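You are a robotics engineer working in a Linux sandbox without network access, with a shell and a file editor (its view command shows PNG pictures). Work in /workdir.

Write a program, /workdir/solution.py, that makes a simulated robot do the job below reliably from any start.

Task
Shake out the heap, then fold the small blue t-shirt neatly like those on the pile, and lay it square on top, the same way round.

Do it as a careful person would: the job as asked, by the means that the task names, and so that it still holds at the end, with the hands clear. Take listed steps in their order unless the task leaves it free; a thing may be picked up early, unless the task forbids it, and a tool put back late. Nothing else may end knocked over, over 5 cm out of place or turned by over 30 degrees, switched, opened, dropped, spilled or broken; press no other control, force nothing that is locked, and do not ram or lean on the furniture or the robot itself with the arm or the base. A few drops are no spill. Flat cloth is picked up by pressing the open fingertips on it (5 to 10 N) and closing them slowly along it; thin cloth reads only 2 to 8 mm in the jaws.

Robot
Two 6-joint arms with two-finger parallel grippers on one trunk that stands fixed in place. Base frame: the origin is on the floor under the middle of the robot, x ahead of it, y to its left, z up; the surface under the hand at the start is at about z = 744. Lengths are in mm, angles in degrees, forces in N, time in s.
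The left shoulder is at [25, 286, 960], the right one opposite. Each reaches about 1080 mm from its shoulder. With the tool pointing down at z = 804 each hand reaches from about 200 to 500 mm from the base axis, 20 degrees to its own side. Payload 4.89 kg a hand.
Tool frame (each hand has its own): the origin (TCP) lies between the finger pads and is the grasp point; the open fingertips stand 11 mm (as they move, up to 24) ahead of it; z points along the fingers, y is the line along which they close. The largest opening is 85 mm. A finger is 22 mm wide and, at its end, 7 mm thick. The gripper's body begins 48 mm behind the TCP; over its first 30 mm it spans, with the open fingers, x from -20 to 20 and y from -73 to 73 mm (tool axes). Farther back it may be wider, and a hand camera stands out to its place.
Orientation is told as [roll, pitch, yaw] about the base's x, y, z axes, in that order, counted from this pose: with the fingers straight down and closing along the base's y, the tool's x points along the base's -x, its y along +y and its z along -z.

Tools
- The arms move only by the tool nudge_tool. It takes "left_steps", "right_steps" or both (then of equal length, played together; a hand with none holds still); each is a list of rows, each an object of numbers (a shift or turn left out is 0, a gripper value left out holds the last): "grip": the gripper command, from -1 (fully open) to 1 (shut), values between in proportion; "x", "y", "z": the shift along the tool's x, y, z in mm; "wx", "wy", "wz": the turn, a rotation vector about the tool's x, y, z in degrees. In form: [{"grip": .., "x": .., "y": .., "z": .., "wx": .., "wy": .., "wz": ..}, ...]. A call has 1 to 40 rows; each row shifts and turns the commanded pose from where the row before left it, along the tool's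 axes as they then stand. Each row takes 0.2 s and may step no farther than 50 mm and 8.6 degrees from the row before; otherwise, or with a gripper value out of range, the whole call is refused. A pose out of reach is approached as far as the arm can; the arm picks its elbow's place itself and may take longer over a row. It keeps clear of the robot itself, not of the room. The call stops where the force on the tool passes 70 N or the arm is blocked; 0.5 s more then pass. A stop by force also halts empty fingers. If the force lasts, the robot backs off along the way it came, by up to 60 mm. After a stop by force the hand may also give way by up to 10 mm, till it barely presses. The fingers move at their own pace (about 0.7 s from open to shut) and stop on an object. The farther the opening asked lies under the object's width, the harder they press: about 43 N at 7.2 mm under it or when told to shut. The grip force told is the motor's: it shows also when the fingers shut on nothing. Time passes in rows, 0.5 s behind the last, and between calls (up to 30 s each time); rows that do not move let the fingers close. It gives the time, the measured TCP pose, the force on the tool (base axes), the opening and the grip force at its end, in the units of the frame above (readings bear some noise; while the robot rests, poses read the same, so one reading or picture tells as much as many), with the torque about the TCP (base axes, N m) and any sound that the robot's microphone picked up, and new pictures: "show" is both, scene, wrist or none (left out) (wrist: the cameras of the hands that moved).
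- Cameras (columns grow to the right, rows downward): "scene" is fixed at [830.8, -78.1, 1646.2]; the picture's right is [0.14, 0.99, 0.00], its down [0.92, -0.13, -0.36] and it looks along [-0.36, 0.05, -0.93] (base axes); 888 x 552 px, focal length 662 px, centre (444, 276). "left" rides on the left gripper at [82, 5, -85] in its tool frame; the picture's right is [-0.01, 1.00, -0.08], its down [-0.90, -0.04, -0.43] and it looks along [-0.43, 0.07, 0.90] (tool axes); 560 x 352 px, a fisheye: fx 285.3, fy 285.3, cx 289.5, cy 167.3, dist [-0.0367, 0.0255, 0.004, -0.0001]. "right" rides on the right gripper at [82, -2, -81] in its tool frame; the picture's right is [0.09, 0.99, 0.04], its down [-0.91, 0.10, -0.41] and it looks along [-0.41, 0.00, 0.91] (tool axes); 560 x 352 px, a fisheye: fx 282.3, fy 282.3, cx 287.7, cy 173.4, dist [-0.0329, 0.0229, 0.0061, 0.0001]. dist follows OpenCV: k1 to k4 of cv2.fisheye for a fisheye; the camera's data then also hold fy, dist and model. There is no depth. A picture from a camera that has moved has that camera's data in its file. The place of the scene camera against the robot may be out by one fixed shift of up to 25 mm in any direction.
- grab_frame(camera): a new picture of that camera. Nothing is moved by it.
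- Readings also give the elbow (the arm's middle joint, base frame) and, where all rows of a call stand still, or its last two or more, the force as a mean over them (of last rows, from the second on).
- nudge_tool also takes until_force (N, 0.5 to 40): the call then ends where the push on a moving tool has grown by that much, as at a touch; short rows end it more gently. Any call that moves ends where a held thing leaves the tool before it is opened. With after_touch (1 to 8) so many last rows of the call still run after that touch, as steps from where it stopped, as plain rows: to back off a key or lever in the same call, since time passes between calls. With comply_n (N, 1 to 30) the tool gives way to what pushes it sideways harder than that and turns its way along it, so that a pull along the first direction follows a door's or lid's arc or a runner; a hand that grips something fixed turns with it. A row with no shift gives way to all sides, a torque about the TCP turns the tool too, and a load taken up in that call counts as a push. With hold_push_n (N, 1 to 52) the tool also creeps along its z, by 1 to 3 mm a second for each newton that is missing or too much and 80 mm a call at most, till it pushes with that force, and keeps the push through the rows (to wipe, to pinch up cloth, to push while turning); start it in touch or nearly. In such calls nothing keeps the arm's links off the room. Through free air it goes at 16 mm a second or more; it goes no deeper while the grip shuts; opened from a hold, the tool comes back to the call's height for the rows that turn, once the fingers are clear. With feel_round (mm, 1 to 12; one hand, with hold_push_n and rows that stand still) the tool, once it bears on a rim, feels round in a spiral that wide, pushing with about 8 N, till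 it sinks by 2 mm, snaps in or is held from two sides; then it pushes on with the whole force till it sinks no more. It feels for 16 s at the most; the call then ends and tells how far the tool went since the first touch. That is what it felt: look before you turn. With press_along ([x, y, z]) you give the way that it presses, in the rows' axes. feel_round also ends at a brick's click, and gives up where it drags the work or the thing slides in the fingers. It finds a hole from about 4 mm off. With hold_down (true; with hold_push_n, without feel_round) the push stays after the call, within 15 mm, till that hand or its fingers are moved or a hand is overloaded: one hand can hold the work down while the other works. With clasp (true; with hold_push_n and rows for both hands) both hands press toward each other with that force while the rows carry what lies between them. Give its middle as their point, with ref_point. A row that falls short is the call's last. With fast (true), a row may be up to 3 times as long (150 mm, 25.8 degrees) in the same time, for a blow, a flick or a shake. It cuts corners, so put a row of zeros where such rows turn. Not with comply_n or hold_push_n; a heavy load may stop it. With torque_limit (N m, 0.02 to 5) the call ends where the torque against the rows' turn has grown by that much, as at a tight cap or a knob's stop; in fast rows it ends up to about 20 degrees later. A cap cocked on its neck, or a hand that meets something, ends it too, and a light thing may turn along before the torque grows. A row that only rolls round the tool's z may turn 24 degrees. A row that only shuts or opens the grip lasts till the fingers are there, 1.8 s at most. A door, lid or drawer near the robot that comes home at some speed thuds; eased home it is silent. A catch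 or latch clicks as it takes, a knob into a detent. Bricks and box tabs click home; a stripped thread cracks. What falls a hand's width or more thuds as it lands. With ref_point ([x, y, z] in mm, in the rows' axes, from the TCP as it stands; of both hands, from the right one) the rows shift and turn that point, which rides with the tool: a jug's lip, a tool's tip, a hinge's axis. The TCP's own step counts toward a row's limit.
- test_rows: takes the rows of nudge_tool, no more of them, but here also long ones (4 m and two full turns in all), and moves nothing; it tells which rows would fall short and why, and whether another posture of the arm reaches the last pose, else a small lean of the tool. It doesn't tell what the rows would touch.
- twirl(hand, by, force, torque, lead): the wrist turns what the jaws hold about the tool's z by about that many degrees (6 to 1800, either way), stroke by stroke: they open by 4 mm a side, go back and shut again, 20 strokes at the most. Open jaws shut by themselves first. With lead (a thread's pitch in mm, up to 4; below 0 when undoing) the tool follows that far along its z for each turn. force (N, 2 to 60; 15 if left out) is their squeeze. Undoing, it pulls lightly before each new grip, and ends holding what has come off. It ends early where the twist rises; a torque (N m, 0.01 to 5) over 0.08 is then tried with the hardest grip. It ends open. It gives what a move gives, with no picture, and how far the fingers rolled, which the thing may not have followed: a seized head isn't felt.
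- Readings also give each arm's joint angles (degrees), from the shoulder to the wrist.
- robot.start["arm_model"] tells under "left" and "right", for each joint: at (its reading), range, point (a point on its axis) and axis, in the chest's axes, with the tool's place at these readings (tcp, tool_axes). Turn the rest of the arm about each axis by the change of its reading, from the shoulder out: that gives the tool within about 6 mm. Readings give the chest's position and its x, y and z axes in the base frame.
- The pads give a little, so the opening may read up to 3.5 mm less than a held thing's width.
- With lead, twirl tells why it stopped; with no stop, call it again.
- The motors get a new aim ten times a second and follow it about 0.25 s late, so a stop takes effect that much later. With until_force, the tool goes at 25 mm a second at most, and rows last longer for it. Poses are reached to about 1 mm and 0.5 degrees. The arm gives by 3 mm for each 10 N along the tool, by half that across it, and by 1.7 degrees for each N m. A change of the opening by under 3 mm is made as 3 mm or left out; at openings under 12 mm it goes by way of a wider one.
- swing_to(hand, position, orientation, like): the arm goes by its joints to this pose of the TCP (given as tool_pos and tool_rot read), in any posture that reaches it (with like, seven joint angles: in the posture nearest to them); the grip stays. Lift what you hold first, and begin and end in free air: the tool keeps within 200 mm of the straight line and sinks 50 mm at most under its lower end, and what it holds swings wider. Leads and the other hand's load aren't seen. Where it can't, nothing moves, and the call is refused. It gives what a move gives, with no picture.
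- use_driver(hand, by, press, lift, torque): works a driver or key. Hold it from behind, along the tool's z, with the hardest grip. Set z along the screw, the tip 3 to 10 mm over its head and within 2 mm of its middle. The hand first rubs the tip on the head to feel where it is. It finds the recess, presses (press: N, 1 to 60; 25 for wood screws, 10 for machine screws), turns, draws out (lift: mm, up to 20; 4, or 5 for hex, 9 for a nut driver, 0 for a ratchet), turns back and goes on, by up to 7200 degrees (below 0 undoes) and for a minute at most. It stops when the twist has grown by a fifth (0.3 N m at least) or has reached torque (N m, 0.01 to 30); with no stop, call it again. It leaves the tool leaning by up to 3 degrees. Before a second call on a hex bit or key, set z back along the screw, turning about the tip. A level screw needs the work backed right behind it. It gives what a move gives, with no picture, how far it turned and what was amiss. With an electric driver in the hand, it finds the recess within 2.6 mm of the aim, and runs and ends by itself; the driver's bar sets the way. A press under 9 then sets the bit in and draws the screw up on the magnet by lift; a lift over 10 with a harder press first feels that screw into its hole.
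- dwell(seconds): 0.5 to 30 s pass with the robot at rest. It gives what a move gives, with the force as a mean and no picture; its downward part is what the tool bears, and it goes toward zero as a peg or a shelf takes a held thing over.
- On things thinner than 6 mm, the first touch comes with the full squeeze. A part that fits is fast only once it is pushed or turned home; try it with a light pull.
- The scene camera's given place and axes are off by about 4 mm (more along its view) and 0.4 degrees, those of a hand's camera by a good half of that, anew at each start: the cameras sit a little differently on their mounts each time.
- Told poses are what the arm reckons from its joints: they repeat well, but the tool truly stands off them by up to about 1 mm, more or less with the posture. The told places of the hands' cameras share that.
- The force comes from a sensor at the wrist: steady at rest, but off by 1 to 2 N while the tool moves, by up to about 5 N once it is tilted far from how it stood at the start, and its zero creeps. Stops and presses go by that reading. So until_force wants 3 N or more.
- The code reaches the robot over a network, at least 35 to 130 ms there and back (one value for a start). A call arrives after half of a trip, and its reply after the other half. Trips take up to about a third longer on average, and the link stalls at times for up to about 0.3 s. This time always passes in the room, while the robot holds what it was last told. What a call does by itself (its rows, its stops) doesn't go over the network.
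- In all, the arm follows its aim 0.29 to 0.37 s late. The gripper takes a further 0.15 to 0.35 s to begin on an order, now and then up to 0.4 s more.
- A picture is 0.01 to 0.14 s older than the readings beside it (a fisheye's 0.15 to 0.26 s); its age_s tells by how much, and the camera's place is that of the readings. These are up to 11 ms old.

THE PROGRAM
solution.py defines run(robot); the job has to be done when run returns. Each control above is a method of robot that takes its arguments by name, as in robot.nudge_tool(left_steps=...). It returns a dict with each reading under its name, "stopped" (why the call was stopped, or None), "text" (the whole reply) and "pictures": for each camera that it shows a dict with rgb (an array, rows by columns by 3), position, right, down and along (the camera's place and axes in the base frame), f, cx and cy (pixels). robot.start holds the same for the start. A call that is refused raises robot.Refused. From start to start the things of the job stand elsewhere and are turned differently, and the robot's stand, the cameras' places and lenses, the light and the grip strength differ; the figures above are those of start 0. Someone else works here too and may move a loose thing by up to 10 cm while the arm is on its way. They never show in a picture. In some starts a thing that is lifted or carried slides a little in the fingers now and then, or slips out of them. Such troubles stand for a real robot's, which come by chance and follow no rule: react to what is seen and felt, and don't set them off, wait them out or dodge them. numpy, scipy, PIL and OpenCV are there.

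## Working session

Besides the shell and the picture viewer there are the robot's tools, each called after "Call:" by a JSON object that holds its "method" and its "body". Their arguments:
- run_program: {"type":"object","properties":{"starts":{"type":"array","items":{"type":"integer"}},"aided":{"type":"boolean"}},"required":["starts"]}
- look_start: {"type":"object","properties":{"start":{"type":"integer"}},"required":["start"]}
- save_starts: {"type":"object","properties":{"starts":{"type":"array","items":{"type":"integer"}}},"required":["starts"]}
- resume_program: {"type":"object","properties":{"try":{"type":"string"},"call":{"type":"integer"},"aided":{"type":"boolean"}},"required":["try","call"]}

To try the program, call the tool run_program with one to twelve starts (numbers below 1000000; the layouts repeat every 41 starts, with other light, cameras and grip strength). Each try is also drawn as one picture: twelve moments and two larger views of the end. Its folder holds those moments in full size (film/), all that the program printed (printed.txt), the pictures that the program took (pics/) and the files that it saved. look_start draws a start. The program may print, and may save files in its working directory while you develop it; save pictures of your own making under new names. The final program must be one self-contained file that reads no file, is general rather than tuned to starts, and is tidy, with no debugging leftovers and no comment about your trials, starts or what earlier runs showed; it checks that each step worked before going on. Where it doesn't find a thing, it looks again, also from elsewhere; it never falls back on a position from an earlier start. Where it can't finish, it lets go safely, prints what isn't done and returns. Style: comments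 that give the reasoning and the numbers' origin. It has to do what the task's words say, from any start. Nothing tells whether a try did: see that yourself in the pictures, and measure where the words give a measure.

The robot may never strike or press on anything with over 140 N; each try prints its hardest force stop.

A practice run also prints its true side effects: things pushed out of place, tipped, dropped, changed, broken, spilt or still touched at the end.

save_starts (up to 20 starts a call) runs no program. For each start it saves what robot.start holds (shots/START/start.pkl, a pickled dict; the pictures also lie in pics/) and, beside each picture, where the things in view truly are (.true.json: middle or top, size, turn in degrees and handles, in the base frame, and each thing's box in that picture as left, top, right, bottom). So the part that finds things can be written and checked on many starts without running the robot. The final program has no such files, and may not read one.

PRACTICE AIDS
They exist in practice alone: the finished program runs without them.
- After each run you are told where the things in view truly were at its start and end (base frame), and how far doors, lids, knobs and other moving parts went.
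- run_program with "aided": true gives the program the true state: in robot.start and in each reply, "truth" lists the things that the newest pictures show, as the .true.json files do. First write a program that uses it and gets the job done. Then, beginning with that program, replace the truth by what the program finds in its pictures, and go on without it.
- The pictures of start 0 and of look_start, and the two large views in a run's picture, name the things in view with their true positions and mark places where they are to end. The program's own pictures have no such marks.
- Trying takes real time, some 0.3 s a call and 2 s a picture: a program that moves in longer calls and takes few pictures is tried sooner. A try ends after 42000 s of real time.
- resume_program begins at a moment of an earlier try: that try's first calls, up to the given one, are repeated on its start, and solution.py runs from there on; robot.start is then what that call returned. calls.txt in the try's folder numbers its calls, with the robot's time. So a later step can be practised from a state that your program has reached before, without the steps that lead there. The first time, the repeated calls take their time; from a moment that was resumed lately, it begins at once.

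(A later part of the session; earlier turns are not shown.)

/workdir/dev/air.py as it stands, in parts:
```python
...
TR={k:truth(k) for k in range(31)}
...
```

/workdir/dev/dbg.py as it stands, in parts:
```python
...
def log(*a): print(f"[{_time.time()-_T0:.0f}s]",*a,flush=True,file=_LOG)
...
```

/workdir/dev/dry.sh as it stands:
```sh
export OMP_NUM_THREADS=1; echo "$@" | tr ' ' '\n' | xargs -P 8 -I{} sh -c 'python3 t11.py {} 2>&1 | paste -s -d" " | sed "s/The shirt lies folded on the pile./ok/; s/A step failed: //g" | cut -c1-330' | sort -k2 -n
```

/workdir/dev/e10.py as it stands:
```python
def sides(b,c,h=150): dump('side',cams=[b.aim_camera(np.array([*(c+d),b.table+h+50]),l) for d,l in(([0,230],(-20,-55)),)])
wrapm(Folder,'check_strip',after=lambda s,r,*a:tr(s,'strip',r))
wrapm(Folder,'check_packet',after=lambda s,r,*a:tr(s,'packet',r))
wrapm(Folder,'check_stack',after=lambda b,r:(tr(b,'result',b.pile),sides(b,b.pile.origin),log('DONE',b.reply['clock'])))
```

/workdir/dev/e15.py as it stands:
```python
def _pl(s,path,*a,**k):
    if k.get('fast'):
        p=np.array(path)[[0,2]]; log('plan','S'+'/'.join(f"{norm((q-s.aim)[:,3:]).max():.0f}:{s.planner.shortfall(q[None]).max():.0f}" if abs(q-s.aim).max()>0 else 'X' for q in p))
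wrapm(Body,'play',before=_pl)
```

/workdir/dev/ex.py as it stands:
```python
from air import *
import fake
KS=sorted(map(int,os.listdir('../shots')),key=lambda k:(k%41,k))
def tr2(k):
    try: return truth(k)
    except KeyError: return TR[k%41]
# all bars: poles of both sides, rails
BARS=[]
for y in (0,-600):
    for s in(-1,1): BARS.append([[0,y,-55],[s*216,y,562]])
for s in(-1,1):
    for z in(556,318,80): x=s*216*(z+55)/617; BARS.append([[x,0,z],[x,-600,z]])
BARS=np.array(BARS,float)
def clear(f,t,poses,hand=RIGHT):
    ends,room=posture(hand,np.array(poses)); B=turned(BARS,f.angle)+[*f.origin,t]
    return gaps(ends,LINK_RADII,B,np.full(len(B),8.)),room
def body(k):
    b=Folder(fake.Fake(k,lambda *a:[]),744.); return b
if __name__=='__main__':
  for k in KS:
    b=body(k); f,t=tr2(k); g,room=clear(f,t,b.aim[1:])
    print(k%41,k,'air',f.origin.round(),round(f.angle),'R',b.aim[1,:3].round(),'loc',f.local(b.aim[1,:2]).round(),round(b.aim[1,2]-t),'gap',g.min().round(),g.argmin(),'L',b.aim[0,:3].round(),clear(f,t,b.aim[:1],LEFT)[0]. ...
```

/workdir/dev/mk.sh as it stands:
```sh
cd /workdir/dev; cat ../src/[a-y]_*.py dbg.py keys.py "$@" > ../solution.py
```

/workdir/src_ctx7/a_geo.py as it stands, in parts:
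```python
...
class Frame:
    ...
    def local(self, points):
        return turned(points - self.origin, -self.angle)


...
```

```bash
cd /workdir/dev; cat > ex4.py <<'E'
from ex import *
import re
for r in sorted(glob.glob('../runs/023_start*')):
    k=int(r.split('start')[1]); f,t=TR[k%41]; o=[]
    for l in open(r+'/log.txt'):
        if 'AIRER' in l:
            v=list(map(float,re.findall(r'-?\d+\.\d*',l))); o.append(f"{f.local(np.array(v[:2])).round()} {v[2]-f.angle:.1f}")
    print(k,*o,sep=' | ')
E
OMP_NUM_THREADS=1 python3 ex4.py; cat ../src/e_view.py ../src/f_shirt.py; sed -n 1,50p ../src/h_look.py
```

```text
103 | [-3.  4.] -1.2 | [-3.  4.] -0.5
112 | [-0.  0.] -2.2 | [-1. -3.] -0.5
15 | [-6.  1.] 0.6 | [-5.  1.] 0.3
16 | [-1.  2.] -0.2 | [-1.  2.] 0.5
17 | [-1. -2.] -0.2 | [-1.  1.] -0.6
18 | [-2.  4.] -0.8 | [1. 2.] 0.9
194 | [-5.  4.] 0.2 | [-1.  0.] -0.5
21 | [-2. -0.] -0.2 | [ 1. -0.] -0.2
267 | [ 1. -0.] 1.2 | [4. 0.] -0.2
28 | [-0.  3.] 0.5 | [-0.  1.] 0.5
349 | [ 1. -0.] 0.5 | [ 1. -0.] 0.5
67 | [-5.  4.] 0.1 | [-5.  1.] 0.1
# ---------------------------------------------------------------- the table from above

CELL = 2.0  # mm a cell of the top view
CORNER = np.array([150.0, -300.0])  # base-frame place of its first cell
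CELLS = (480, 680)  # all of the table that the arms reach


def to_cell(points):
    return (np.asarray(points)[..., :2] - CORNER) / CELL


def blueness(rgb):
    """Above zero on blue and teal cloth, below on wood, whatever the brightness."""
    r, g, b = np.moveaxis(cv2.GaussianBlur(rgb.astype(np.float32), (0, 0), 0.7), -1, 0)
    return (b - r) / (r + g + b + 30)


class TopView:
    """Pictures laid onto a level plane, less what the arms hide."""

    def __init__(self, shots, height):
        self.points = np.moveaxis(np.indices(CELLS), 0, -1) * CELL + CORNER
        plane = np.dstack([self.points, np.full(CELLS, height)])
        best = np.zeros(CELLS, np.float32)
        self.rgb = np.zeros(CELLS + (3,), np.uint8)
        for cam, poses in shots:
            pixels = project(cam, plane)
            quality = sample(self.clear_part(cam, poses), pixels)
            self.rgb[quality > best] = sample(cam["rgb"], pixels)[quality > best]
            best = np.maximum(best, quality)
        self.seen = best > 2
        self.blue = blueness(self.rgb)
        self.wood = np.median(self.blue[self.seen & (self.blue < 0.03)])  # shifts with the light's colour

    @staticmethod
    def clear_part(cam, poses):
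        """For each pixel, its distance from the picture's rim and from the arms."""
        clear = np.zeros(cam["rgb"].shape[:2], np.uint8)
        clear[1:-1, 1:-1] = 1
        balls = []
        for hand in (LEFT, RIGHT):
            ends, axes = posture(hand, poses[hand][None])[0][0], tool_axes(poses[hand])
            links = list(zip(ends, LINK_RADII))
            if norm(cam["position"] - poses[hand, :3]) < 200:  # its own hand: only the open fingers show
                links = links[:7] + [(poses[hand, :3] + np.array(ends) * [1, side, 1] @ axes.T, radius)
                                     for side in (-1, 1) for ends, radius in
                                     (([[0, 47, -20], [0, 50, -55]], 15), ([[0, 72, -60], [0, 30, -68]], 19))]
            balls += [(centre, radius) for (a, b), radius in links for centre in np.linspace(a, b, 12)]
        for centre, radius in balls:
            size = 1.1 * cam["f"] * np.arcsin(min(1, radius / norm(centre - cam["position"])))
            cv2.circle(clear, tuple(map(int, project(cam, centre))), int(size), 0, -1)
        return cv2.distanceTransform(clear, cv2.DIST_L2, 3)

    def cloths(self, without=None):
        """Masks of the blue things, with their prints filled in; without are points round one to leave out."""
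        sure = self.seen & (self.blue > 0.06)
        if sure.sum() < 500:
            return []
        # Halfway between wood and cloth, a blurred edge is cut where it truly lies.
        mask = self.seen & (self.blue > max(0.0, (self.wood + np.median(self.blue[sure])) / 2))
        if without is not None:
            hull = cv2.convexHull(to_cell(without)[:, ::-1].round().astype(np.int32))
            mask = cv2.fillConvexPoly(mask.astype(np.uint8), hull, 0) > 0
        labels, count = ndi.label(ndi.binary_fill_holes(ndi.binary_opening(mask)))
        # The smallest patch that counts is a sixth of a folded shirt.
        return [labels == i + 1 for i in range(count) if (sure & (labels == i + 1)).sum() * CELL ** 2 > 6000]


def depth(mask):
    """How far each cell lies inside the mask."""
    return ndi.distance_transform_edt(mask) * CELL


def parted(mask):
    """Things that touch, cut apart where they are joined by less than 90 mm."""
    cores, count = ndi.label(ndi.binary_propagation(depth(mask) > 55, mask=depth(mask) > 45))
    owner = cores[tuple(ndi.distance_transform_edt(cores == 0, return_distances=False, return_indices=True))]
    return [mask & (owner == i + 1) for i in range(count)] or [mask]


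def with_print(mask):
    """A print that runs over a folded edge leaves a deep bay in the mask, which is filled here."""
    hull = cv2.fillConvexPoly(np.zeros(CELLS, np.uint8), cv2.convexHull(np.argwhere(mask)[:, ::-1]), 1) > 0
    bays = ndi.binary_opening(hull & ~mask)
    return ndi.binary_fill_holes(mask | ndi.binary_propagation(bays & (depth(hull) > 45), mask=bays))


def outline(mask):
    """A mask's rim as base-frame points 2 mm apart, anticlockwise from above."""
    rim = max(cv2.findContours(mask.astype(np.uint8), cv2.RETR_EXTERNAL, cv2.CHAIN_APPROX_NONE)[0], key=len)
    rim = ndi.gaussian_filter1d(rim[:, 0, ::-1] * CELL + CORNER, 1.0, axis=0, mode="wrap")
    return resampled(rim if cv2.contourArea(rim.astype(np.float32), True) > 0 else rim[::-1], 2.0)


def resampled(loop, spacing):
    loop = np.vstack([loop, loop[:1]])
    run = np.concatenate([[0], np.cumsum(norm(np.diff(loop, axis=0)))])
    at = np.linspace(0, run[-1], int(run[-1] / spacing), endpoint=False)
    return np.stack([np.interp(at, run, loop[:, k]) for k in (0, 1)], -1)


# ---------------------------------------------------------------- the shirt

def stroke(corners):
    """A stretch of outline as complex points 2 mm apart."""
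    corners = np.array(corners, float) @ [1, 1j]
    run = np.concatenate([[0], np.cumsum(abs(np.diff(corners)))])
    return np.interp(np.linspace(0, run[-1], int(run[-1] / 2) + 1), run, corners)


def both_sides(half):
    return [(along, -aside) for along, aside in half[:0:-1]] + half


# The cut of the shirt, measured on pictures of it lying flat: first along it toward
# the collar, then to the left. Both stretches run anticlockwise, as outlines do.
LENGTH, HALF_BODY, HALF_SPAN = 430.0, 156.0, 247.0
NECKLINE = [(-14, 0), (-12, 22), (-7, 42), (0, 54), (-10, 64)]
YOKE = stroke(both_sides(NECKLINE + [(-31, 108)]))
COLLAR = stroke(both_sides(NECKLINE + [(-14, 72)]))
HEM = stroke(both_sides([(0, 0), (0, -HALF_BODY), (110, -HALF_BODY)]))


class Cloth:
    """One blue thing in a top view."""

    def __init__(self, view, mask):
        self.points = view.points[mask]
        self.middle = self.points.mean(0)
        self.area = mask.sum() * CELL ** 2
        self.rim = outline(mask)
        self.whole = view.seen[ndi.binary_dilation(mask, iterations=2)].all()
        self.printed = view.points[ndi.binary_erosion(mask) & (view.blue < 0.25 * np.median(view.blue[mask]))]
        self.print_area = len(self.printed) * CELL ** 2

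    def nearest(self, point):
        return self.rim[norm(self.rim - point).argmin()]

    def inward(self, point):
        return unit(self.points[norm(self.points - point) < 45].mean(0) - point)

    def ends(self):
        """The two points of the rim that are farthest apart."""
        apart = norm(self.rim[:, None] - self.rim)
        return self.rim[list(np.unravel_index(apart.argmax(), apart.shape))]

    def tips(self):
        """Points of the rim that stick out, the boldest first."""
        radius = norm(self.rim - self.middle)
        bold = radius - 0.6 * ndi.gaussian_filter1d(radius, 25, mode="wrap")
        peaks = np.flatnonzero(bold == ndi.maximum_filter1d(bold, 25, mode="wrap"))
        return self.rim[peaks[np.argsort(-bold[peaks])]]

    def matches(self, part):
        """Where a stretch of the cut fits the rim: (misfit in mm, frame), the best first."""
        rim, tree, shape = self.rim @ [1, 1j], cKDTree(self.rim), part - part.mean()

        def laid_on(points):
            middle = points.mean(-1, keepdims=True)
            turn = np.exp(1j * np.angle((points - middle) @ shape.conj()))[..., None]
            return middle + turn * shape, turn

        # The part is slid round the rim, and each place that suits is refined by nearest points.
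        stretches = rim[(np.arange(len(rim))[:, None] + np.arange(len(part))) % len(rim)]
        rough = abs(laid_on(stretches)[0] - stretches).mean(1)
        found = []
        for points in stretches[rough == ndi.minimum_filter1d(rough, 21, mode="wrap")]:
            for _ in range(25):
                laid, (turn,) = laid_on(points)
                misfit, closest = tree.query(np.c_[laid.real, laid.imag])
                points = rim[closest]
            origin = laid[0] - turn * part[0]
            found.append((np.sqrt(np.mean(misfit ** 2)), Frame([origin.real, origin.imag], np.angle(turn, deg=True))))
        return sorted(found, key=lambda match: match[0])


class Oblong(Frame):
    """A folded shirt: its frame lies midway between its ends and sides and heads for the collar."""

    def __init__(self, cloth, rough_angle):
        # Chords along a rectangle's four sides all point one way once their angles are taken fourfold.
        chords = turned(np.roll(cloth.rim, -8, 0) - np.roll(cloth.rim, 8, 0), -rough_angle)
        super().__init__(cloth.middle, rough_angle + np.angle(((chords @ [1, 1j]) ** 4).sum(), deg=True) / 4)
        along, aside = self.local(cloth.rim).T
        self.length, centre = np.ptp(along), (along.min() + along.max()) / 2
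        mid = abs(along - centre) < 0.32 * self.length  # the corners are rounded
        left, right = (np.polyfit(along[part] - centre, aside[part], 1)
                       for part in (mid & (aside > aside[mid].mean()), mid & (aside < aside[mid].mean())))
        self.origin = self.place([centre, (left + right)[1] / 2])
        self.angle += np.degrees(np.arctan((left + right)[0] / 2))
        self.width, self.taper = (left - right)[1], (left - right)[0] * self.length
        self.rim, self.printed = self.local(cloth.rim), self.local(cloth.printed)
        self.bulge = abs(self.rim[:, 1]).max() - self.width / 2
        self.fill = cloth.area / (self.length * self.width)

    def print_place(self):
        """How far the print's tip lies from the folded end, and how far off the middle line."""
        return np.array([np.percentile(self.printed[:, 0], 95) + self.length / 2, self.printed[:, 1].mean()])

    def edge(self, inside, way):
        """Where the rim is crossed on going that way from a point inside, all in its own frame."""
        ahead, beside = turned(self.rim - inside, -heading(way)).T
        return inside + np.median(ahead[np.argsort(abs(beside) + 1e3 * (ahead < 0))[:9]]) * np.array(way)


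# ---------------------------------------------------------------- finding things

WORK_MIDDLE = np.array([520.0, 480.0])  # table that both hands reach, away from the airer
PRINT_SEEN = 1500.0  # mm2, about a quarter of the boat printed on a shirt's front


def squareness(cloth):
    return cloth.area / np.prod(cv2.minAreaRect(cloth.rim.astype(np.float32))[1])


class Looker(Handler):
    """Keeps track of the pile and of the shirt, with the left hand's camera."""

    pile = pile_top = expected = None

    def survey_airer(self):
        """Views from three places well apart fix its distance too."""
        cams = [self.aim_camera(np.array([x, 280, 1250]), (lean, -45), -90) for x, lean in ((400, 10), (760, -15))]
        return find_airer(cams + [self.picture("right")], self.table)

    def free_right_arm(self, airer):
        """The right hand starts a few mm from the airer's bars. From the robot's side of them it can back
        straight off; from between the poles it first climbs out, up the middle and over the top rail."""
        hand, bars = self.aim[RIGHT], turned(AIRER, airer.angle) + [*airer.origin, self.table]
        middle = airer.place([30, airer.local(hand[:2])[1]])  # a little beyond it, for the camera's sake
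        high = bars[..., 2].max() + 70
        climb = [hand, [*middle, hand[2] + 90, 0, 0, 0], [*middle, high, 0, 0, 0],
                 [*PARKED[:2], high, *PARKED[3:]], PARKED]
        back = [hand, (hand + PARKED) / 2 + [0, 30, 60, 0, 0, 0], PARKED]

        def clearance(stops):  # past the first 60 mm, where every way is tight
            return gaps(posture(RIGHT, filled(stops, 10)[6:])[0], LINK_RADII, bars, 0).min()

        # An error of the airer's place takes from the room beside a pole, but not from that over a rail.
        stops = back if clearance(back) - 25 > clearance(climb) else climb
        self.play(self.leaned_clear(filled([[self.aim[LEFT], stop] for stop in stops]))[1:], speed=80)

    def prepare(self):
        """Finds the airer, the table, the pile and the heap."""
        if not self.planner.airer:
            airer = self.survey_airer()
            self.free_right_arm(airer)
            self.planner.airer = airer
        self.feel_table(WORK_MIDDLE)
        self.planner.airer = self.survey_airer()  # now that no arm hides it
        for at in ([570, 100], [680, 150], [560, 300]):  # the pile is the squarest thing that shows a print
            cloths = self.things(self.shots(at, 540), 30)
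            pile = max((c for c in cloths if c.print_area > PRINT_SEEN), key=squareness, default=None)
            heap = max((c for c in cloths if c is not pile), key=lambda c: c.area, default=None)
            if pile and heap:
```

```bash
cd /workdir/dev; sh mk.sh e10.py e15.py; sh dry.sh 5 21 30; cd ..; cat src/[a-y]_*.py > solution.py; cp solution.py dev/clean_v2.py; awk 'length>120' solution.py; python3 -m pyflakes solution.py 2>&1 | head; python3 -c "import solution"; wc -l solution.py
```

```text
--- 5 ok draw 2 S0:0/0:0 rough 3 S0:0/0:0 swap 13 S0:0/0:0 hem 38 S3:0/3:0 swap 9 S0:0/0:0 hem 38 S3:0/2:0 first 80 second 92 half 186 carry 73 89 []
--- 21 ok draw 2 S0:0/0:0 rough 96 SX/X swap 195 S2:0/1:0 hem 358 247 S10:0/9:0 swap 961 950 943 995 965 1101 922 935 927 S1:0/1:0 hem 505 401 563 464 486 513 395 527 420 S8:0/7:0 first 370 341 None None None None 206 second 179 half None None 874 carry 966 382 []
--- 30 ok draw 2 S0:0/0:0 rough 99 SX/X swap 184 S0:0/0:0 hem 324 260 S7:0/6:0 swap 952 979 953 984 965 976 952 955 953 S1:0/0:0 hem 467 454 597 522 781 595 419 506 542 SX/X first 203 second 158 half None None 961 carry 517 695 []
python3.13: No module named pyflakes
1377 solution.py
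```

Call:
{"method": "run_program", "body": {"starts": [31,32,33,34,35,36,37,38,39,40]}}

```text
start 31: the program ran to its end; ended at 826 s after 442 calls; force stops 0; side effects: none; picture: runs/024_start31/film.png
truly, at the start (base frame, mm): small blue t-shirt middle [779.0, 97.0, 766.0], its own corners (two of the hem, then the upper outer ends) [[747.0, 36.0, 745.0], [694.0, 80.0, 745.0], [698.0, 198.0, 759.0], [782.0, 69.0, 744.0]], the middle of its top edge [790.0, 143.0, 767.0], 24% lying open; guest towel middle [598.0, -433.0, 962.0], its own corners [[568.0, -288.0, 854.0], [604.0, -574.0, 859.0], [625.0, -567.0, 860.0], [590.0, -291.0, 865.0]], 7% lying open; folded small t-shirt middle [502.0, 6.0, 773.0]; folded small t-shirt middle [500.0, -2.0, 753.0]; wash cloth middle [763.0, -313.0, 774.0], its own corners [[749.0, -216.0, 711.0], [756.0, -406.0, 716.0], [793.0, -400.0, 721.0], [757.0, -215.0, 727.0]], 12% lying open
truly, at the end (base frame, mm): small blue t-shirt middle [498.0, 1.0, 797.0], its own corners (two of the hem, then the upper outer ends) [[567.0, 69.0, 795.0], [587.0, 33.0, 788.0], [515.0, 57.0, 801.0], [548.0, -44.0, 803.0]], the middle of its top edge [589.0, 45.0, 792.0], 25% lying open; folded small t-shirt middle [502.0, 5.0, 772.0]; folded small t-shirt middle [500.0, -2.0, 753.0]; guest towel middle [598.0, -433.0, 962.0], its own corners [[568.0, -288.0, 854.0], [604.0, -574.0, 859.0], [625.0, -567.0, 860.0], [590.0, -291.0, 865.0]], 7% lying open
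A step failed: stopped in row 4 (left hand): the held thing left the tool; the commanded pose is now the measured one.
A step failed: the folded shirt is not neat (front -13).
The shirt lies folded on the pile.

start 32: the program ran to its end; ended at 461 s after 251 calls; force stops 0; side effects: none; picture: runs/024_start32/film.png
truly, at the start (base frame, mm): small blue t-shirt middle [762.0, -12.0, 775.0], its own corners (two of the hem, then the upper outer ends) [[787.0, -58.0, 742.0], [776.0, -4.0, 742.0], [782.0, 110.0, 751.0], [836.0, -49.0, 742.0]], the middle of its top edge [721.0, 38.0, 787.0], 17% lying open; folded small t-shirt middle [418.0, -61.0, 771.0]; folded small t-shirt middle [415.0, -68.0, 750.0]; guest towel middle [442.0, -504.0, 960.0], its own corners [[443.0, -355.0, 852.0], [419.0, -642.0, 857.0], [441.0, -640.0, 857.0], [463.0, -363.0, 862.0]], 7% lying open
truly, at the end (base frame, mm): small blue t-shirt middle [408.0, -58.0, 796.0], its own corners (two of the hem, then the upper outer ends) [[499.0, -35.0, 797.0], [512.0, -52.0, 790.0], [414.0, -84.0, 789.0], [466.0, -78.0, 801.0]], the middle of its top edge [504.0, -34.0, 799.0], 24% lying open; folded small t-shirt middle [418.0, -61.0, 770.0]; folded small t-shirt middle [415.0, -68.0, 750.0]; guest towel middle [442.0, -504.0, 960.0], its own corners [[443.0, -355.0, 852.0], [419.0, -642.0, 857.0], [441.0, -640.0, 857.0], [463.0, -363.0, 862.0]], 7% lying open
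The shirt lies folded on the pile.

start 33: the program ran to its end; ended at 501 s after 251 calls; force stops 0; side effects: none; picture: runs/024_start33/film.png
truly, at the start (base frame, mm): small blue t-shirt middle [746.0, 85.0, 782.0], its own corners (two of the hem, then the upper outer ends) [[755.0, 128.0, 748.0], [773.0, 77.0, 749.0], [752.0, -31.0, 748.0], [690.0, 126.0, 748.0]], the middle of its top edge [745.0, 55.0, 803.0], 18% lying open; folded small t-shirt middle [399.0, 8.0, 777.0]; folded small t-shirt middle [393.0, 2.0, 757.0]; guest towel middle [477.0, -461.0, 966.0], its own corners [[469.0, -313.0, 858.0], [461.0, -600.0, 863.0], [483.0, -597.0, 864.0], [490.0, -319.0, 869.0]], 7% lying open
truly, at the end (base frame, mm): small blue t-shirt middle [390.0, 14.0, 802.0], its own corners (two of the hem, then the upper outer ends) [[486.0, 42.0, 802.0], [469.0, -3.0, 800.0], [418.0, 60.0, 796.0], [409.0, -39.0, 806.0]], the middle of its top edge [495.0, 2.0, 789.0], 25% lying open; folded small t-shirt middle [398.0, 8.0, 776.0]; folded small t-shirt middle [393.0, 2.0, 757.0]
The shirt lies folded on the pile.

start 34: the program ran to its end; ended at 1007 s after 524 calls; force stops 0; side effects: none; picture: runs/024_start34/film.png
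truly, at the start (base frame, mm): small blue t-shirt middle [769.0, 195.0, 775.0], its own corners (two of the hem, then the upper outer ends) [[766.0, 151.0, 742.0], [741.0, 199.0, 742.0], [746.0, 309.0, 741.0], [830.0, 162.0, 741.0]], the middle of its top edge [766.0, 225.0, 797.0], 19% lying open; folded small t-shirt middle [470.0, 92.0, 770.0]; folded small t-shirt middle [467.0, 84.0, 750.0]; guest towel middle [577.0, -357.0, 960.0], its own corners [[548.0, -212.0, 852.0], [582.0, -497.0, 856.0], [603.0, -491.0, 857.0], [570.0, -215.0, 862.0]], 7% lying open
truly, at the end (base frame, mm): small blue t-shirt middle [461.0, 91.0, 793.0], its own corners (two of the hem, then the upper outer ends) [[533.0, 161.0, 809.0], [556.0, 145.0, 795.0], [488.0, 143.0, 790.0], [507.0, 48.0, 799.0]], the middle of its top edge [546.0, 126.0, 810.0], 26% lying open; folded small t-shirt middle [469.0, 92.0, 769.0]; folded small t-shirt middle [467.0, 84.0, 750.0]
A step failed: the shirt is out of the two hands' reach.
A step failed: the shirt is not square on the pile (along -16).
The shirt lies folded on the pile.

start 35: the program ran to its end; ended at 944 s after 443 calls; force stops 0; side effects: none; picture: runs/024_start35/film.png
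truly, at the start (base frame, mm): small blue t-shirt middle [751.0, 45.0, 759.0], its own corners (two of the hem, then the upper outer ends) [[687.0, -10.0, 733.0], [749.0, -8.0, 734.0], [795.0, -25.0, 758.0], [734.0, 79.0, 733.0]], the middle of its top edge [851.0, -29.0, 738.0], 18% lying open; folded small t-shirt middle [425.0, 5.0, 762.0]; folded small t-shirt middle [420.0, -2.0, 742.0]; guest towel middle [495.0, -442.0, 951.0], its own corners [[485.0, -294.0, 843.0], [483.0, -582.0, 848.0], [504.0, -579.0, 848.0], [506.0, -300.0, 853.0]], 7% lying open
truly, at the end (base frame, mm): small blue t-shirt middle [422.0, 3.0, 786.0], its own corners (two of the hem, then the upper outer ends) [[507.0, 39.0, 781.0], [512.0, 15.0, 788.0], [443.0, 43.0, 780.0], [466.0, -64.0, 791.0]], the middle of its top edge [530.0, 13.0, 778.0], 25% lying open; folded small t-shirt middle [423.0, 4.0, 761.0]; folded small t-shirt middle [419.0, -2.0, 741.0]; guest towel middle [495.0, -442.0, 951.0], its own corners [[485.0, -294.0, 843.0], [483.0, -582.0, 848.0], [504.0, -579.0, 848.0], [506.0, -300.0, 853.0]], 7% lying open
A step failed: the cloth is not in the jaws.
The shirt lies folded on the pile.

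start 36: the program ran to its end; ended at 376 s after 198 calls; force stops 0; side effects: none; picture: runs/024_start36/film.png
truly, at the start (base frame, mm): small blue t-shirt middle [736.0, -3.0, 781.0], its own corners (two of the hem, then the upper outer ends) [[815.0, -8.0, 751.0], [743.0, -9.0, 751.0], [699.0, 100.0, 750.0], [782.0, -86.0, 750.0]], the middle of its top edge [656.0, 28.0, 754.0], 20% lying open; guest towel middle [430.0, -504.0, 968.0], its own corners [[434.0, -356.0, 860.0], [404.0, -642.0, 865.0], [426.0, -641.0, 866.0], [454.0, -364.0, 871.0]], 7% lying open; hand towel middle [683.0, -576.0, 948.0], its own corners [[697.0, -436.0, 821.0], [660.0, -712.0, 826.0], [671.0, -707.0, 827.0], [703.0, -441.0, 832.0]], 6% lying open; wash cloth middle [618.0, -425.0, 780.0], its own corners [[626.0, -327.0, 717.0], [590.0, -514.0, 723.0], [628.0, -516.0, 727.0], [635.0, -327.0, 733.0]], 12% lying open; folded small t-shirt middle [362.0, -47.0, 779.0]; face flannel middle [755.0, -670.0, 1242.0], its own corners [[766.0, -546.0, 1174.0], [724.0, -789.0, 1177.0], [752.0, -790.0, 1181.0], [777.0, -547.0, 1183.0]], 11% lying open; folded small t-shirt middle [358.0, -54.0, 759.0]
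truly, at the end (base frame, mm): small blue t-shirt middle [357.0, -48.0, 804.0], its own corners (two of the hem, then the upper outer ends) [[446.0, -32.0, 803.0], [453.0, -41.0, 808.0], [386.0, -23.0, 798.0], [400.0, -95.0, 811.0]], the middle of its top edge [457.0, -35.0, 807.0], 25% lying open; folded small t-shirt middle [361.0, -48.0, 778.0]; folded small t-shirt middle [357.0, -54.0, 759.0]
The shirt lies folded on the pile.

start 37: the program ran to its end; ended at 559 s after 286 calls; force stops 0; side effects: none; picture: runs/024_start37/film.png
truly, at the start (base frame, mm): small blue t-shirt middle [716.0, 48.0, 774.0], its own corners (two of the hem, then the upper outer ends) [[815.0, 93.0, 747.0], [685.0, 44.0, 747.0], [616.0, 51.0, 746.0], [754.0, 23.0, 746.0]], the middle of its top edge [627.0, 7.0, 758.0], 20% lying open; folded small t-shirt middle [388.0, -7.0, 775.0]; guest towel middle [487.0, -447.0, 964.0], its own corners [[478.0, -299.0, 856.0], [474.0, -587.0, 861.0], [495.0, -584.0, 862.0], [499.0, -306.0, 867.0]], 7% lying open; folded small t-shirt middle [384.0, -14.0, 755.0]
truly, at the end (base frame, mm): small blue t-shirt middle [379.0, -5.0, 800.0], its own corners (two of the hem, then the upper outer ends) [[478.0, 32.0, 796.0], [477.0, 8.0, 800.0], [398.0, 37.0, 802.0], [418.0, -50.0, 808.0]], the middle of its top edge [479.0, 2.0, 803.0], 25% lying open; folded small t-shirt middle [387.0, -7.0, 774.0]; folded small t-shirt middle [383.0, -14.0, 755.0]; guest towel middle [487.0, -447.0, 964.0], its own corners [[478.0, -299.0, 856.0], [474.0, -587.0, 861.0], [495.0, -584.0, 862.0], [499.0, -306.0, 867.0]], 7% lying open
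A step failed: stopped in row 5 (left hand): the held thing left the tool; the commanded pose is now the measured one.
The shirt lies folded on the pile.

start 38: the program ran to its end; ended at 357 s after 197 calls; force stops 0; side effects: none; picture: runs/024_start38/film.png
truly, at the start (base frame, mm): small blue t-shirt middle [765.0, 97.0, 779.0], its own corners (two of the hem, then the upper outer ends) [[759.0, 53.0, 746.0], [738.0, 102.0, 746.0], [752.0, 212.0, 746.0], [824.0, 59.0, 746.0]], the middle of its top edge [764.0, 127.0, 801.0], 19% lying open; guest towel middle [530.0, -439.0, 964.0], its own corners [[513.0, -292.0, 856.0], [524.0, -579.0, 861.0], [546.0, -575.0, 861.0], [534.0, -297.0, 866.0]], 7% lying open; folded small t-shirt middle [544.0, 9.0, 775.0]; folded small t-shirt middle [539.0, 3.0, 755.0]
truly, at the end (base frame, mm): small blue t-shirt middle [538.0, 8.0, 801.0], its own corners (two of the hem, then the upper outer ends) [[637.0, 38.0, 809.0], [641.0, 0.0, 800.0], [563.0, 13.0, 804.0], [554.0, -58.0, 799.0]], the middle of its top edge [628.0, -3.0, 805.0], 22% lying open; folded small t-shirt middle [544.0, 9.0, 774.0]; folded small t-shirt middle [539.0, 3.0, 754.0]
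The shirt lies folded on the pile.

start 39: the program ran to its end; ended at 702 s after 355 calls; force stops 0; side effects: none; picture: runs/024_start39/film.png
truly, at the start (base frame, mm): small blue t-shirt middle [776.0, 88.0, 767.0], its own corners (two of the hem, then the upper outer ends) [[854.0, 99.0, 736.0], [783.0, 84.0, 736.0], [718.0, 181.0, 736.0], [837.0, 16.0, 736.0]], the middle of its top edge [690.0, 103.0, 740.0], 20% lying open; guest towel middle [575.0, -464.0, 954.0], its own corners [[550.0, -318.0, 846.0], [577.0, -604.0, 851.0], [598.0, -599.0, 852.0], [571.0, -322.0, 857.0]], 7% lying open; folded small t-shirt middle [518.0, -14.0, 765.0]; folded small t-shirt middle [510.0, -13.0, 745.0]
truly, at the end (base frame, mm): small blue t-shirt middle [518.0, -6.0, 789.0], its own corners (two of the hem, then the upper outer ends) [[583.0, -60.0, 797.0], [560.0, -84.0, 791.0], [564.0, -21.0, 790.0], [483.0, -65.0, 792.0]], the middle of its top edge [572.0, -85.0, 783.0], 24% lying open; folded small t-shirt middle [517.0, -12.0, 764.0]; folded small t-shirt middle [509.0, -12.0, 744.0]
A step failed: the folded shirt is not neat (front -9).
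The shirt lies folded on the pile.

start 40: the program ran to its end; ended at 653 s after 326 calls; force stops 0; side effects: none; picture: runs/024_start40/film.png
truly, at the start (base frame, mm): small blue t-shirt middle [774.0, -57.0, 769.0], its own corners (two of the hem, then the upper outer ends) [[775.0, -59.0, 737.0], [770.0, -22.0, 738.0], [823.0, 14.0, 737.0], [843.0, -114.0, 737.0]], the middle of its top edge [756.0, -13.0, 787.0], 18% lying open; folded small t-shirt middle [420.0, -60.0, 766.0]; folded small t-shirt middle [412.0, -59.0, 746.0]; guest towel middle [468.0, -513.0, 955.0], its own corners [[471.0, -365.0, 847.0], [443.0, -651.0, 852.0], [465.0, -650.0, 853.0], [491.0, -373.0, 858.0]], 7% lying open
truly, at the end (base frame, mm): small blue t-shirt middle [421.0, -53.0, 791.0], its own corners (two of the hem, then the upper outer ends) [[481.0, -96.0, 786.0], [463.0, -126.0, 789.0], [461.0, -54.0, 785.0], [417.0, -116.0, 796.0]], the middle of its top edge [481.0, -130.0, 781.0], 25% lying open; folded small t-shirt middle [420.0, -59.0, 765.0]; folded small t-shirt middle [411.0, -59.0, 746.0]
A step failed: the first fold is uneven (side 56).
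The shirt lies folded on the pile.
```

```bash
cd /workdir/dev; cat end.py; ls ../runs/024_start36/pics | tail -8; ls ../runs/024_start36/film
```

```text
"""end.py RUN k..: final stack upright with the first outline of the pile (green) and 25 mm round it (yellow)"""
from air import *
def looks(r):
    P=sorted(glob.glob(f'/workdir/runs/{r}/pics/*_left.png'),key=lambda p:int(p.split('/')[-1].split('_')[0]))[1:]; J=[json.load(open(p[:-4]+'.json')) for p in P]
    return [P[i:i+2] for i in range(len(P)-1) if norm(np.subtract(J[i]['position'],J[i+1]['position']))<40 and J[i]['along'][0]<J[i+1]['along'][0]-.2]
def shots(pair):
    sh=[]
    for p,lean in zip(pair,(-24,4)):
        c=cam(p); q=np.array([0,0,0,lean,0,0.]); q[:3]=c['position']-tool_axes(q)@[80,0,-107]; sh.append((c,np.array([q,PARKED])))
    return sh
def upright(sh,fr,z,r=150,n=260):
    mm=2*r/n; g=np.moveaxis(np.indices((n,n)),0,-1)*mm-r; P=np.dstack([fr.place(g),np.full((n,n),z)]); best=np.zeros((n,n)); im=np.zeros((n,n,3),np.uint8)
    for c,poses in sh:
        p=project(c,P); q=sample(TopView.clear_part(c,poses),p); im[q>best]=sample(c['rgb'],p)[q>best]; best=np.maximum(best,q*4)
    return im
def job(r):
    L=looks(r); b=Folder.__new__(Folder); b.planner=Planner(TR[lay(r)][1]); Q=[]; b.shots=lambda *a:shots(Q.pop(0))
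    i=next(i for i,p in enumerate(L) if cam(p[0])['position'][2]-b.table<470); Q+=L[i:i+2]; b.pile,b.pile_top=b.find_pile(cam(L[i+1][0])['position'][:2]); return b,L,Q
if __name__=='__main__':
  ims=[]
  for k in sys.argv[2:]:
    r=f'{sys.argv[1]}_start{k}'; b,L,Q=job(r); Q+=L[-2:]; st,top=b.find_pile(b.pile.origin,b.pile_top+15); rim=b.pile.local(st.place(st.rim))
    bey=np.array([b.pile.rim.min(0)-rim.min(0),rim.max(0)-b.pile.rim.max(0)]); pr=b.pile.local(st.place(st.printed.mean(0)))-b.pile.printed.mean(0)
    print(k,'beyond (fold, right, collar, left)',bey.ravel().round().astype(int),'print',pr.round().astype(int),'turn',round(st.angle-b.pile.angle),'tops',round(b.pile_top),round(top))
    im=upright(shots(L[-1]),b.pile,b.table+b.pile_top+15); cv2.polylines(im,[((b.pile.rim[:,::-1]+150)/300*260).astype(np.int32)],True,(0,255,0),1); ims.append(text(im,k))
  exec(os.environ.get('X',''))
  save(grid(ims,min(len(ims),7)))
225_left.json
225_left.png
228_left.json
228_left.png
231_left.json
231_left.png
234_left.json
234_left.png
00_0s.png
01_24s.png
02_47s.png
03_66s.png
04_90s.png
05_122s.png
06_147s.png
07_183s.png
08_217s.png
09_258s.png
10_322s.png
11_376s.png
```

View /workdir/runs/024_start34/film.png

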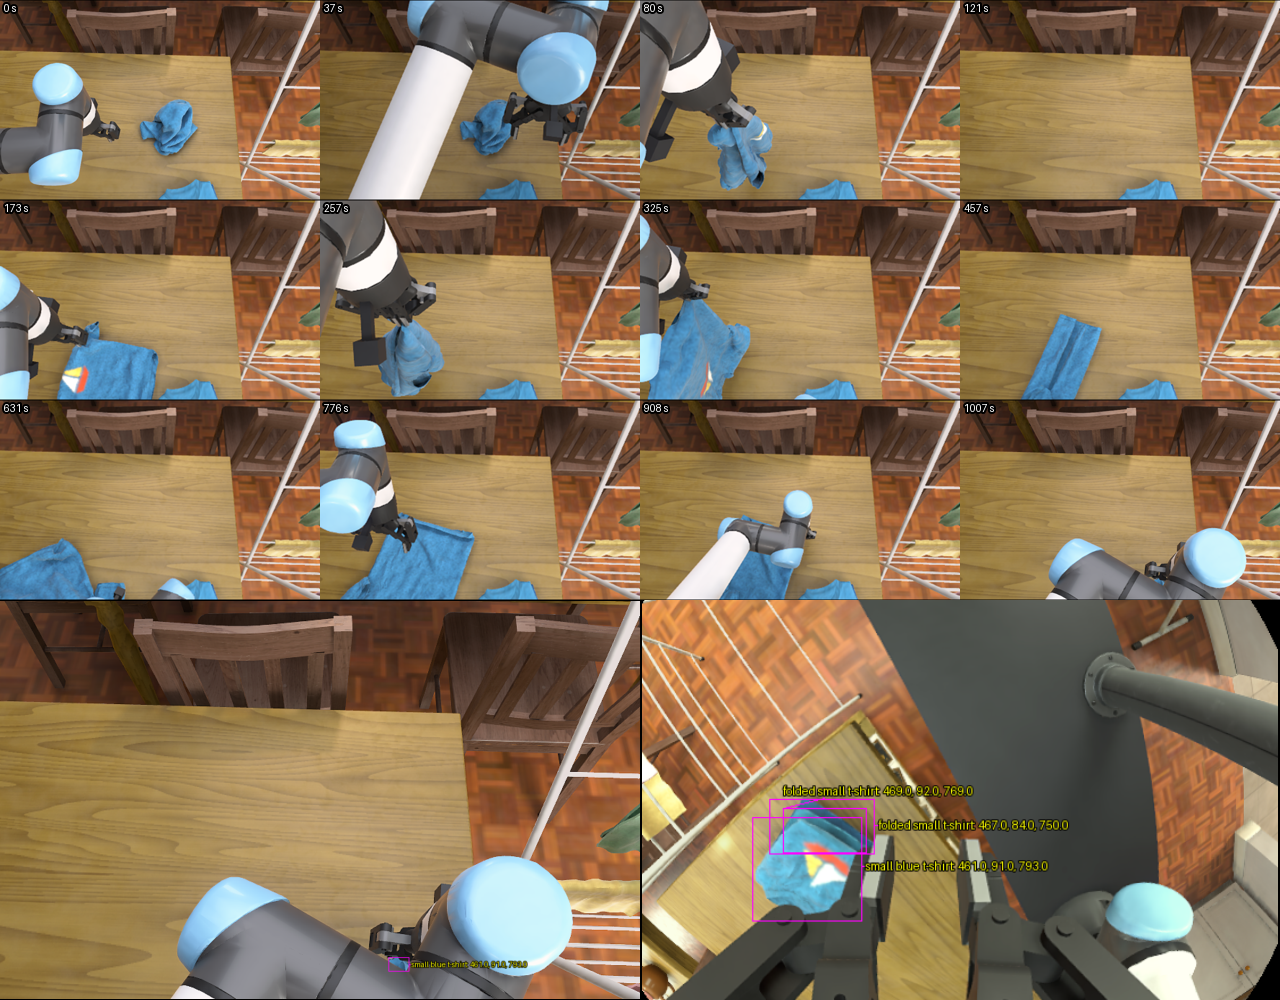

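```bash
cd /workdir/dev; cat >> air.py <<'E'
TR.update({k:(None,t) for k,t in {31:743.5,32:741,33:747.5,34:740.5,35:732,36:749.5,37:745.5,38:745,39:735.5,40:736}.items()})
E
sed -i 's/save(grid(ims,min(len(ims),7)))/save(grid(ims,min(len(ims),5)))/' end.py; sed -i 's/def upright(sh,fr,z,r=150,n=260)/def upright(sh,fr,z,r=150,n=360)/; s#/300\*260#/300*360#' end.py; OMP_NUM_THREADS=1 python3 end.py 024 31 32 33 34 35 36 37 38 39 40
```

```text
31 beyond (fold, right, collar, left) [ 0 12  2 -5] print [ 6 -3] turn -4 tops 39 70
32 beyond (fold, right, collar, left) [ 2 -3 -5  6] print [0 3] turn -1 tops 40 81
33 beyond (fold, right, collar, left) [ 4 -2  7 -1] print [ 7 -2] turn -2 tops 39 73
34 beyond (fold, right, collar, left) [ 3  7  0 -2] print [-8 -2] turn -3 tops 35 68
35 beyond (fold, right, collar, left) [-3  8 11 -4] print [11  6] turn -4 tops 38 72
36 beyond (fold, right, collar, left) [-3  5  5  3] print [ 0 12] turn -1 tops 32 63
37 beyond (fold, right, collar, left) [ 2  8  2 -1] print [-6  1] turn -4 tops 32 66
38 beyond (fold, right, collar, left) [-2 -2 -4 -6] print [1 3] turn -1 tops 37 71
39 beyond (fold, right, collar, left) [-2 -4 -5 -3] print [ 9 -5] turn -1 tops 33 65
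40 beyond (fold, right, collar, left) [-1 -4  0  8] print [4 2] turn 1 tops 34 69
```

View /workdir/pics/m0.png

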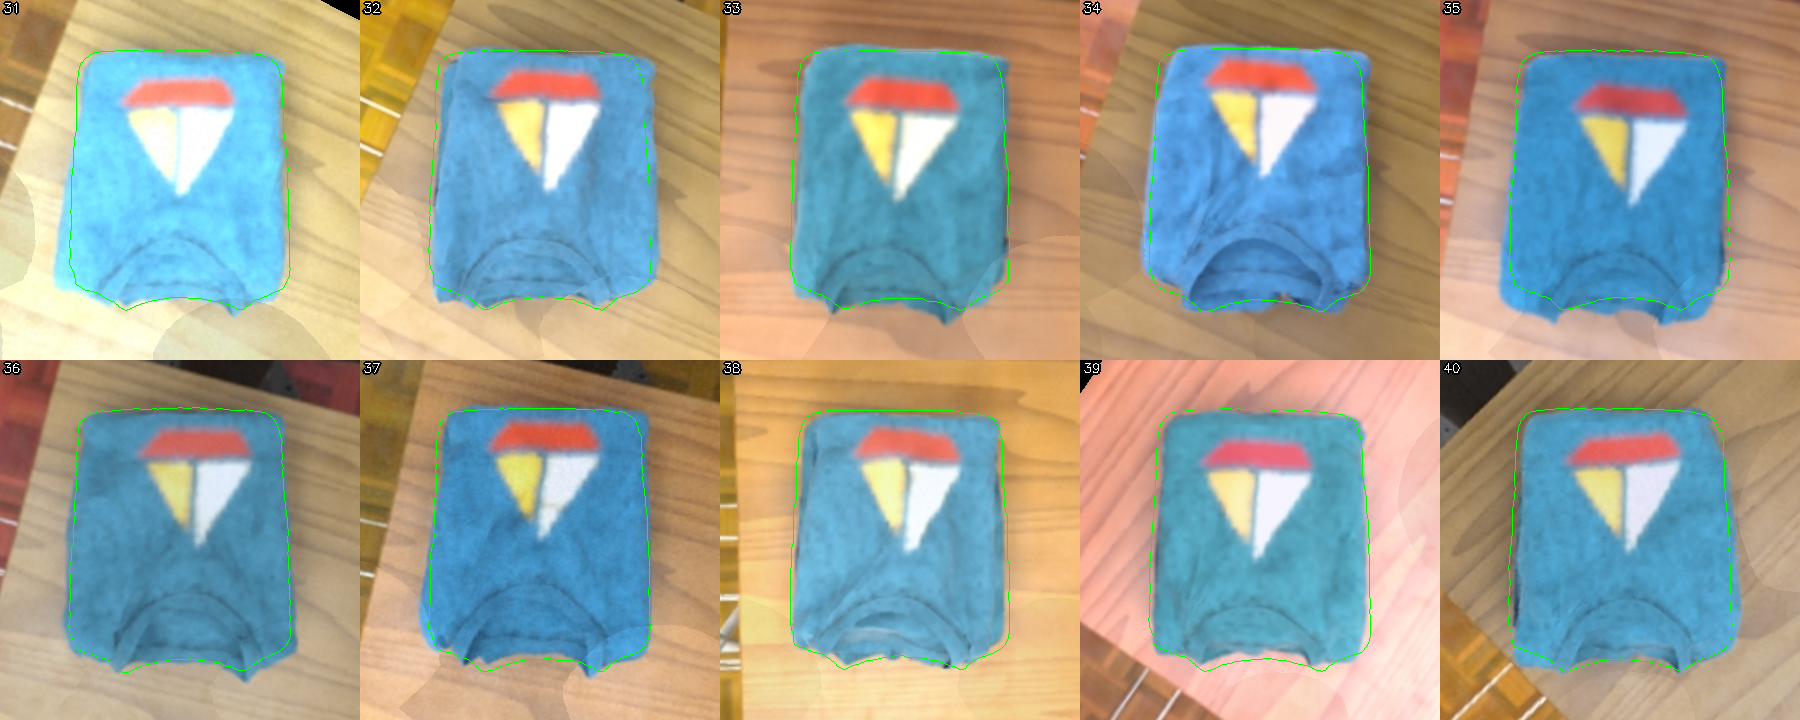

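Call:
{"method": "run_program", "body": {"starts": [410000,123002,82004,902007,615008,287011,41013,738014,533016,369019,205023,820027]}}

```text
start 410000: the simulator could not run this start; take another

start 123002: the simulator could not run this start; take another

start 82004: the simulator could not run this start; take another

start 902007: the program ran to its end; ended at 362 s after 197 calls; force stops 0; side effects: none; picture: runs/025_start902007/film.png
truly, at the start (base frame, mm): small blue t-shirt middle [796.0, 142.0, 774.0], its own corners (two of the hem, then the upper outer ends) [[873.0, 156.0, 744.0], [803.0, 139.0, 744.0], [735.0, 234.0, 744.0], [859.0, 72.0, 744.0]], the middle of its top edge [710.0, 154.0, 748.0], 20% lying open; guest towel middle [614.0, -416.0, 962.0], its own corners [[583.0, -271.0, 854.0], [621.0, -556.0, 859.0], [641.0, -550.0, 859.0], [605.0, -274.0, 864.0]], 7% lying open; folded small t-shirt middle [453.0, 37.0, 773.0]; folded small t-shirt middle [446.0, 32.0, 753.0]; wash cloth middle [779.0, -295.0, 774.0], its own corners [[764.0, -198.0, 710.0], [772.0, -388.0, 716.0], [809.0, -382.0, 720.0], [772.0, -197.0, 727.0]], 12% lying open
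truly, at the end (base frame, mm): small blue t-shirt middle [447.0, 41.0, 800.0], its own corners (two of the hem, then the upper outer ends) [[541.0, 36.0, 793.0], [532.0, 29.0, 799.0], [475.0, 74.0, 792.0], [461.0, -22.0, 807.0]], the middle of its top edge [542.0, 24.0, 790.0], 24% lying open; folded small t-shirt middle [453.0, 37.0, 772.0]; folded small t-shirt middle [446.0, 32.0, 752.0]
The shirt lies folded on the pile.

start 615008: the simulator could not run this start; take another

start 287011: the program ran to its end; ended at 405 s after 217 calls; force stops 0; side effects: none; picture: runs/025_start287011/film.png
truly, at the start (base frame, mm): small blue t-shirt middle [756.0, 8.0, 775.0], its own corners (two of the hem, then the upper outer ends) [[664.0, 63.0, 748.0], [803.0, -45.0, 747.0], [859.0, -98.0, 756.0], [745.0, 117.0, 747.0]], the middle of its top edge [856.0, -33.0, 748.0], 23% lying open; guest towel middle [458.0, -475.0, 965.0], its own corners [[452.0, -326.0, 857.0], [441.0, -614.0, 862.0], [462.0, -611.0, 863.0], [473.0, -333.0, 868.0]], 7% lying open; wash cloth middle [640.0, -383.0, 777.0], its own corners [[642.0, -285.0, 714.0], [618.0, -474.0, 719.0], [656.0, -473.0, 724.0], [651.0, -285.0, 730.0]], 12% lying open; hand towel middle [715.0, -529.0, 945.0], its own corners [[720.0, -389.0, 817.0], [701.0, -667.0, 823.0], [711.0, -661.0, 823.0], [726.0, -394.0, 828.0]], 6% lying open; folded small t-shirt middle [386.0, -32.0, 776.0]; folded small t-shirt middle [381.0, -37.0, 756.0]
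truly, at the end (base frame, mm): small blue t-shirt middle [384.0, -34.0, 801.0], its own corners (two of the hem, then the upper outer ends) [[460.0, -30.0, 796.0], [460.0, -41.0, 793.0], [443.0, 9.0, 796.0], [420.0, -95.0, 801.0]], the middle of its top edge [493.0, -43.0, 788.0], 26% lying open; folded small t-shirt middle [386.0, -31.0, 775.0]; folded small t-shirt middle [380.0, -37.0, 756.0]; guest towel middle [458.0, -475.0, 965.0], its own corners [[452.0, -326.0, 857.0], [441.0, -614.0, 862.0], [462.0, -611.0, 863.0], [473.0, -333.0, 868.0]], 7% lying open
The shirt lies folded on the pile.

start 41013: the program ran to its end; ended at 400 s after 215 calls; force stops 0; side effects: none; picture: runs/025_start41013/film.png
truly, at the start (base frame, mm): small blue t-shirt middle [704.0, 40.0, 778.0], its own corners (two of the hem, then the upper outer ends) [[649.0, 20.0, 747.0], [710.0, 47.0, 747.0], [784.0, 24.0, 746.0], [662.0, 90.0, 746.0]], the middle of its top edge [715.0, 103.0, 747.0], 20% lying open; folded small t-shirt middle [394.0, -26.0, 775.0]; folded small t-shirt middle [394.0, -34.0, 755.0]; guest towel middle [442.0, -494.0, 964.0], its own corners [[443.0, -346.0, 856.0], [419.0, -632.0, 861.0], [441.0, -631.0, 862.0], [464.0, -353.0, 867.0]], 7% lying open; wash cloth middle [629.0, -410.0, 776.0], its own corners [[634.0, -313.0, 713.0], [602.0, -500.0, 719.0], [640.0, -501.0, 723.0], [643.0, -313.0, 729.0]], 12% lying open
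truly, at the end (base frame, mm): small blue t-shirt middle [392.0, -32.0, 799.0], its own corners (two of the hem, then the upper outer ends) [[435.0, 45.0, 796.0], [461.0, 18.0, 804.0], [392.0, 36.0, 794.0], [452.0, -46.0, 808.0]], the middle of its top edge [479.0, 24.0, 789.0], 27% lying open; folded small t-shirt middle [394.0, -26.0, 775.0]; folded small t-shirt middle [394.0, -34.0, 755.0]
The shirt lies folded on the pile.

start 738014: the simulator could not run this start; take another

start 533016: the simulator could not run this start; take another

start 369019: the simulator could not run this start; take another

start 205023: the simulator could not run this start; take another

start 820027: the simulator could not run this start; take another
```

```bash
cd /workdir; for d in runs/025_*; do echo $d $(ls $d | tr '\n' ' ') pics=$(ls $d/pics 2>/dev/null | wc -l) $(tail -1 $d/calls.txt 2>/dev/null); done; df -h /workdir /tmp | cat; du -sh runs; cd dev; OMP_NUM_THREADS=1 python3 end.py 025 902007 287011 41013
```

```text
runs/025_start123002 pics printed.txt solution.py pics=70
runs/025_start205023 pics printed.txt solution.py pics=78
runs/025_start287011 calls.txt film film.png pics printed.txt solution.py pics=86 217 405.1 s grab_frame
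runs/025_start369019 pics printed.txt solution.py pics=66
runs/025_start410000 pics printed.txt solution.py pics=70
runs/025_start41013 calls.txt film film.png pics printed.txt solution.py pics=86 215 400.1 s grab_frame
runs/025_start533016 pics printed.txt solution.py pics=74
runs/025_start615008 pics printed.txt solution.py pics=66
runs/025_start738014 pics printed.txt solution.py pics=70
runs/025_start820027 pics printed.txt solution.py pics=70
runs/025_start82004 pics printed.txt solution.py pics=62
runs/025_start902007 calls.txt film film.png pics printed.txt solution.py pics=82 197 362.1 s grab_frame
Filesystem      Size  Used Avail Use% Mounted on
/dev/vda        252G  8.4G   73G  11% /
/dev/vda        252G  8.4G   73G  11% /
6.7G	runs
902007 beyond (fold, right, collar, left) [-3 -1  3 -1] print [2 2] turn 2 tops 38 77
287011 beyond (fold, right, collar, left) [ 4  6 11 -4] print [19 -3] turn -3 tops 38 75
41013 beyond (fold, right, collar, left) [ 6 13 10 -4] print [ 6 -3] turn -5 tops 38 72
```

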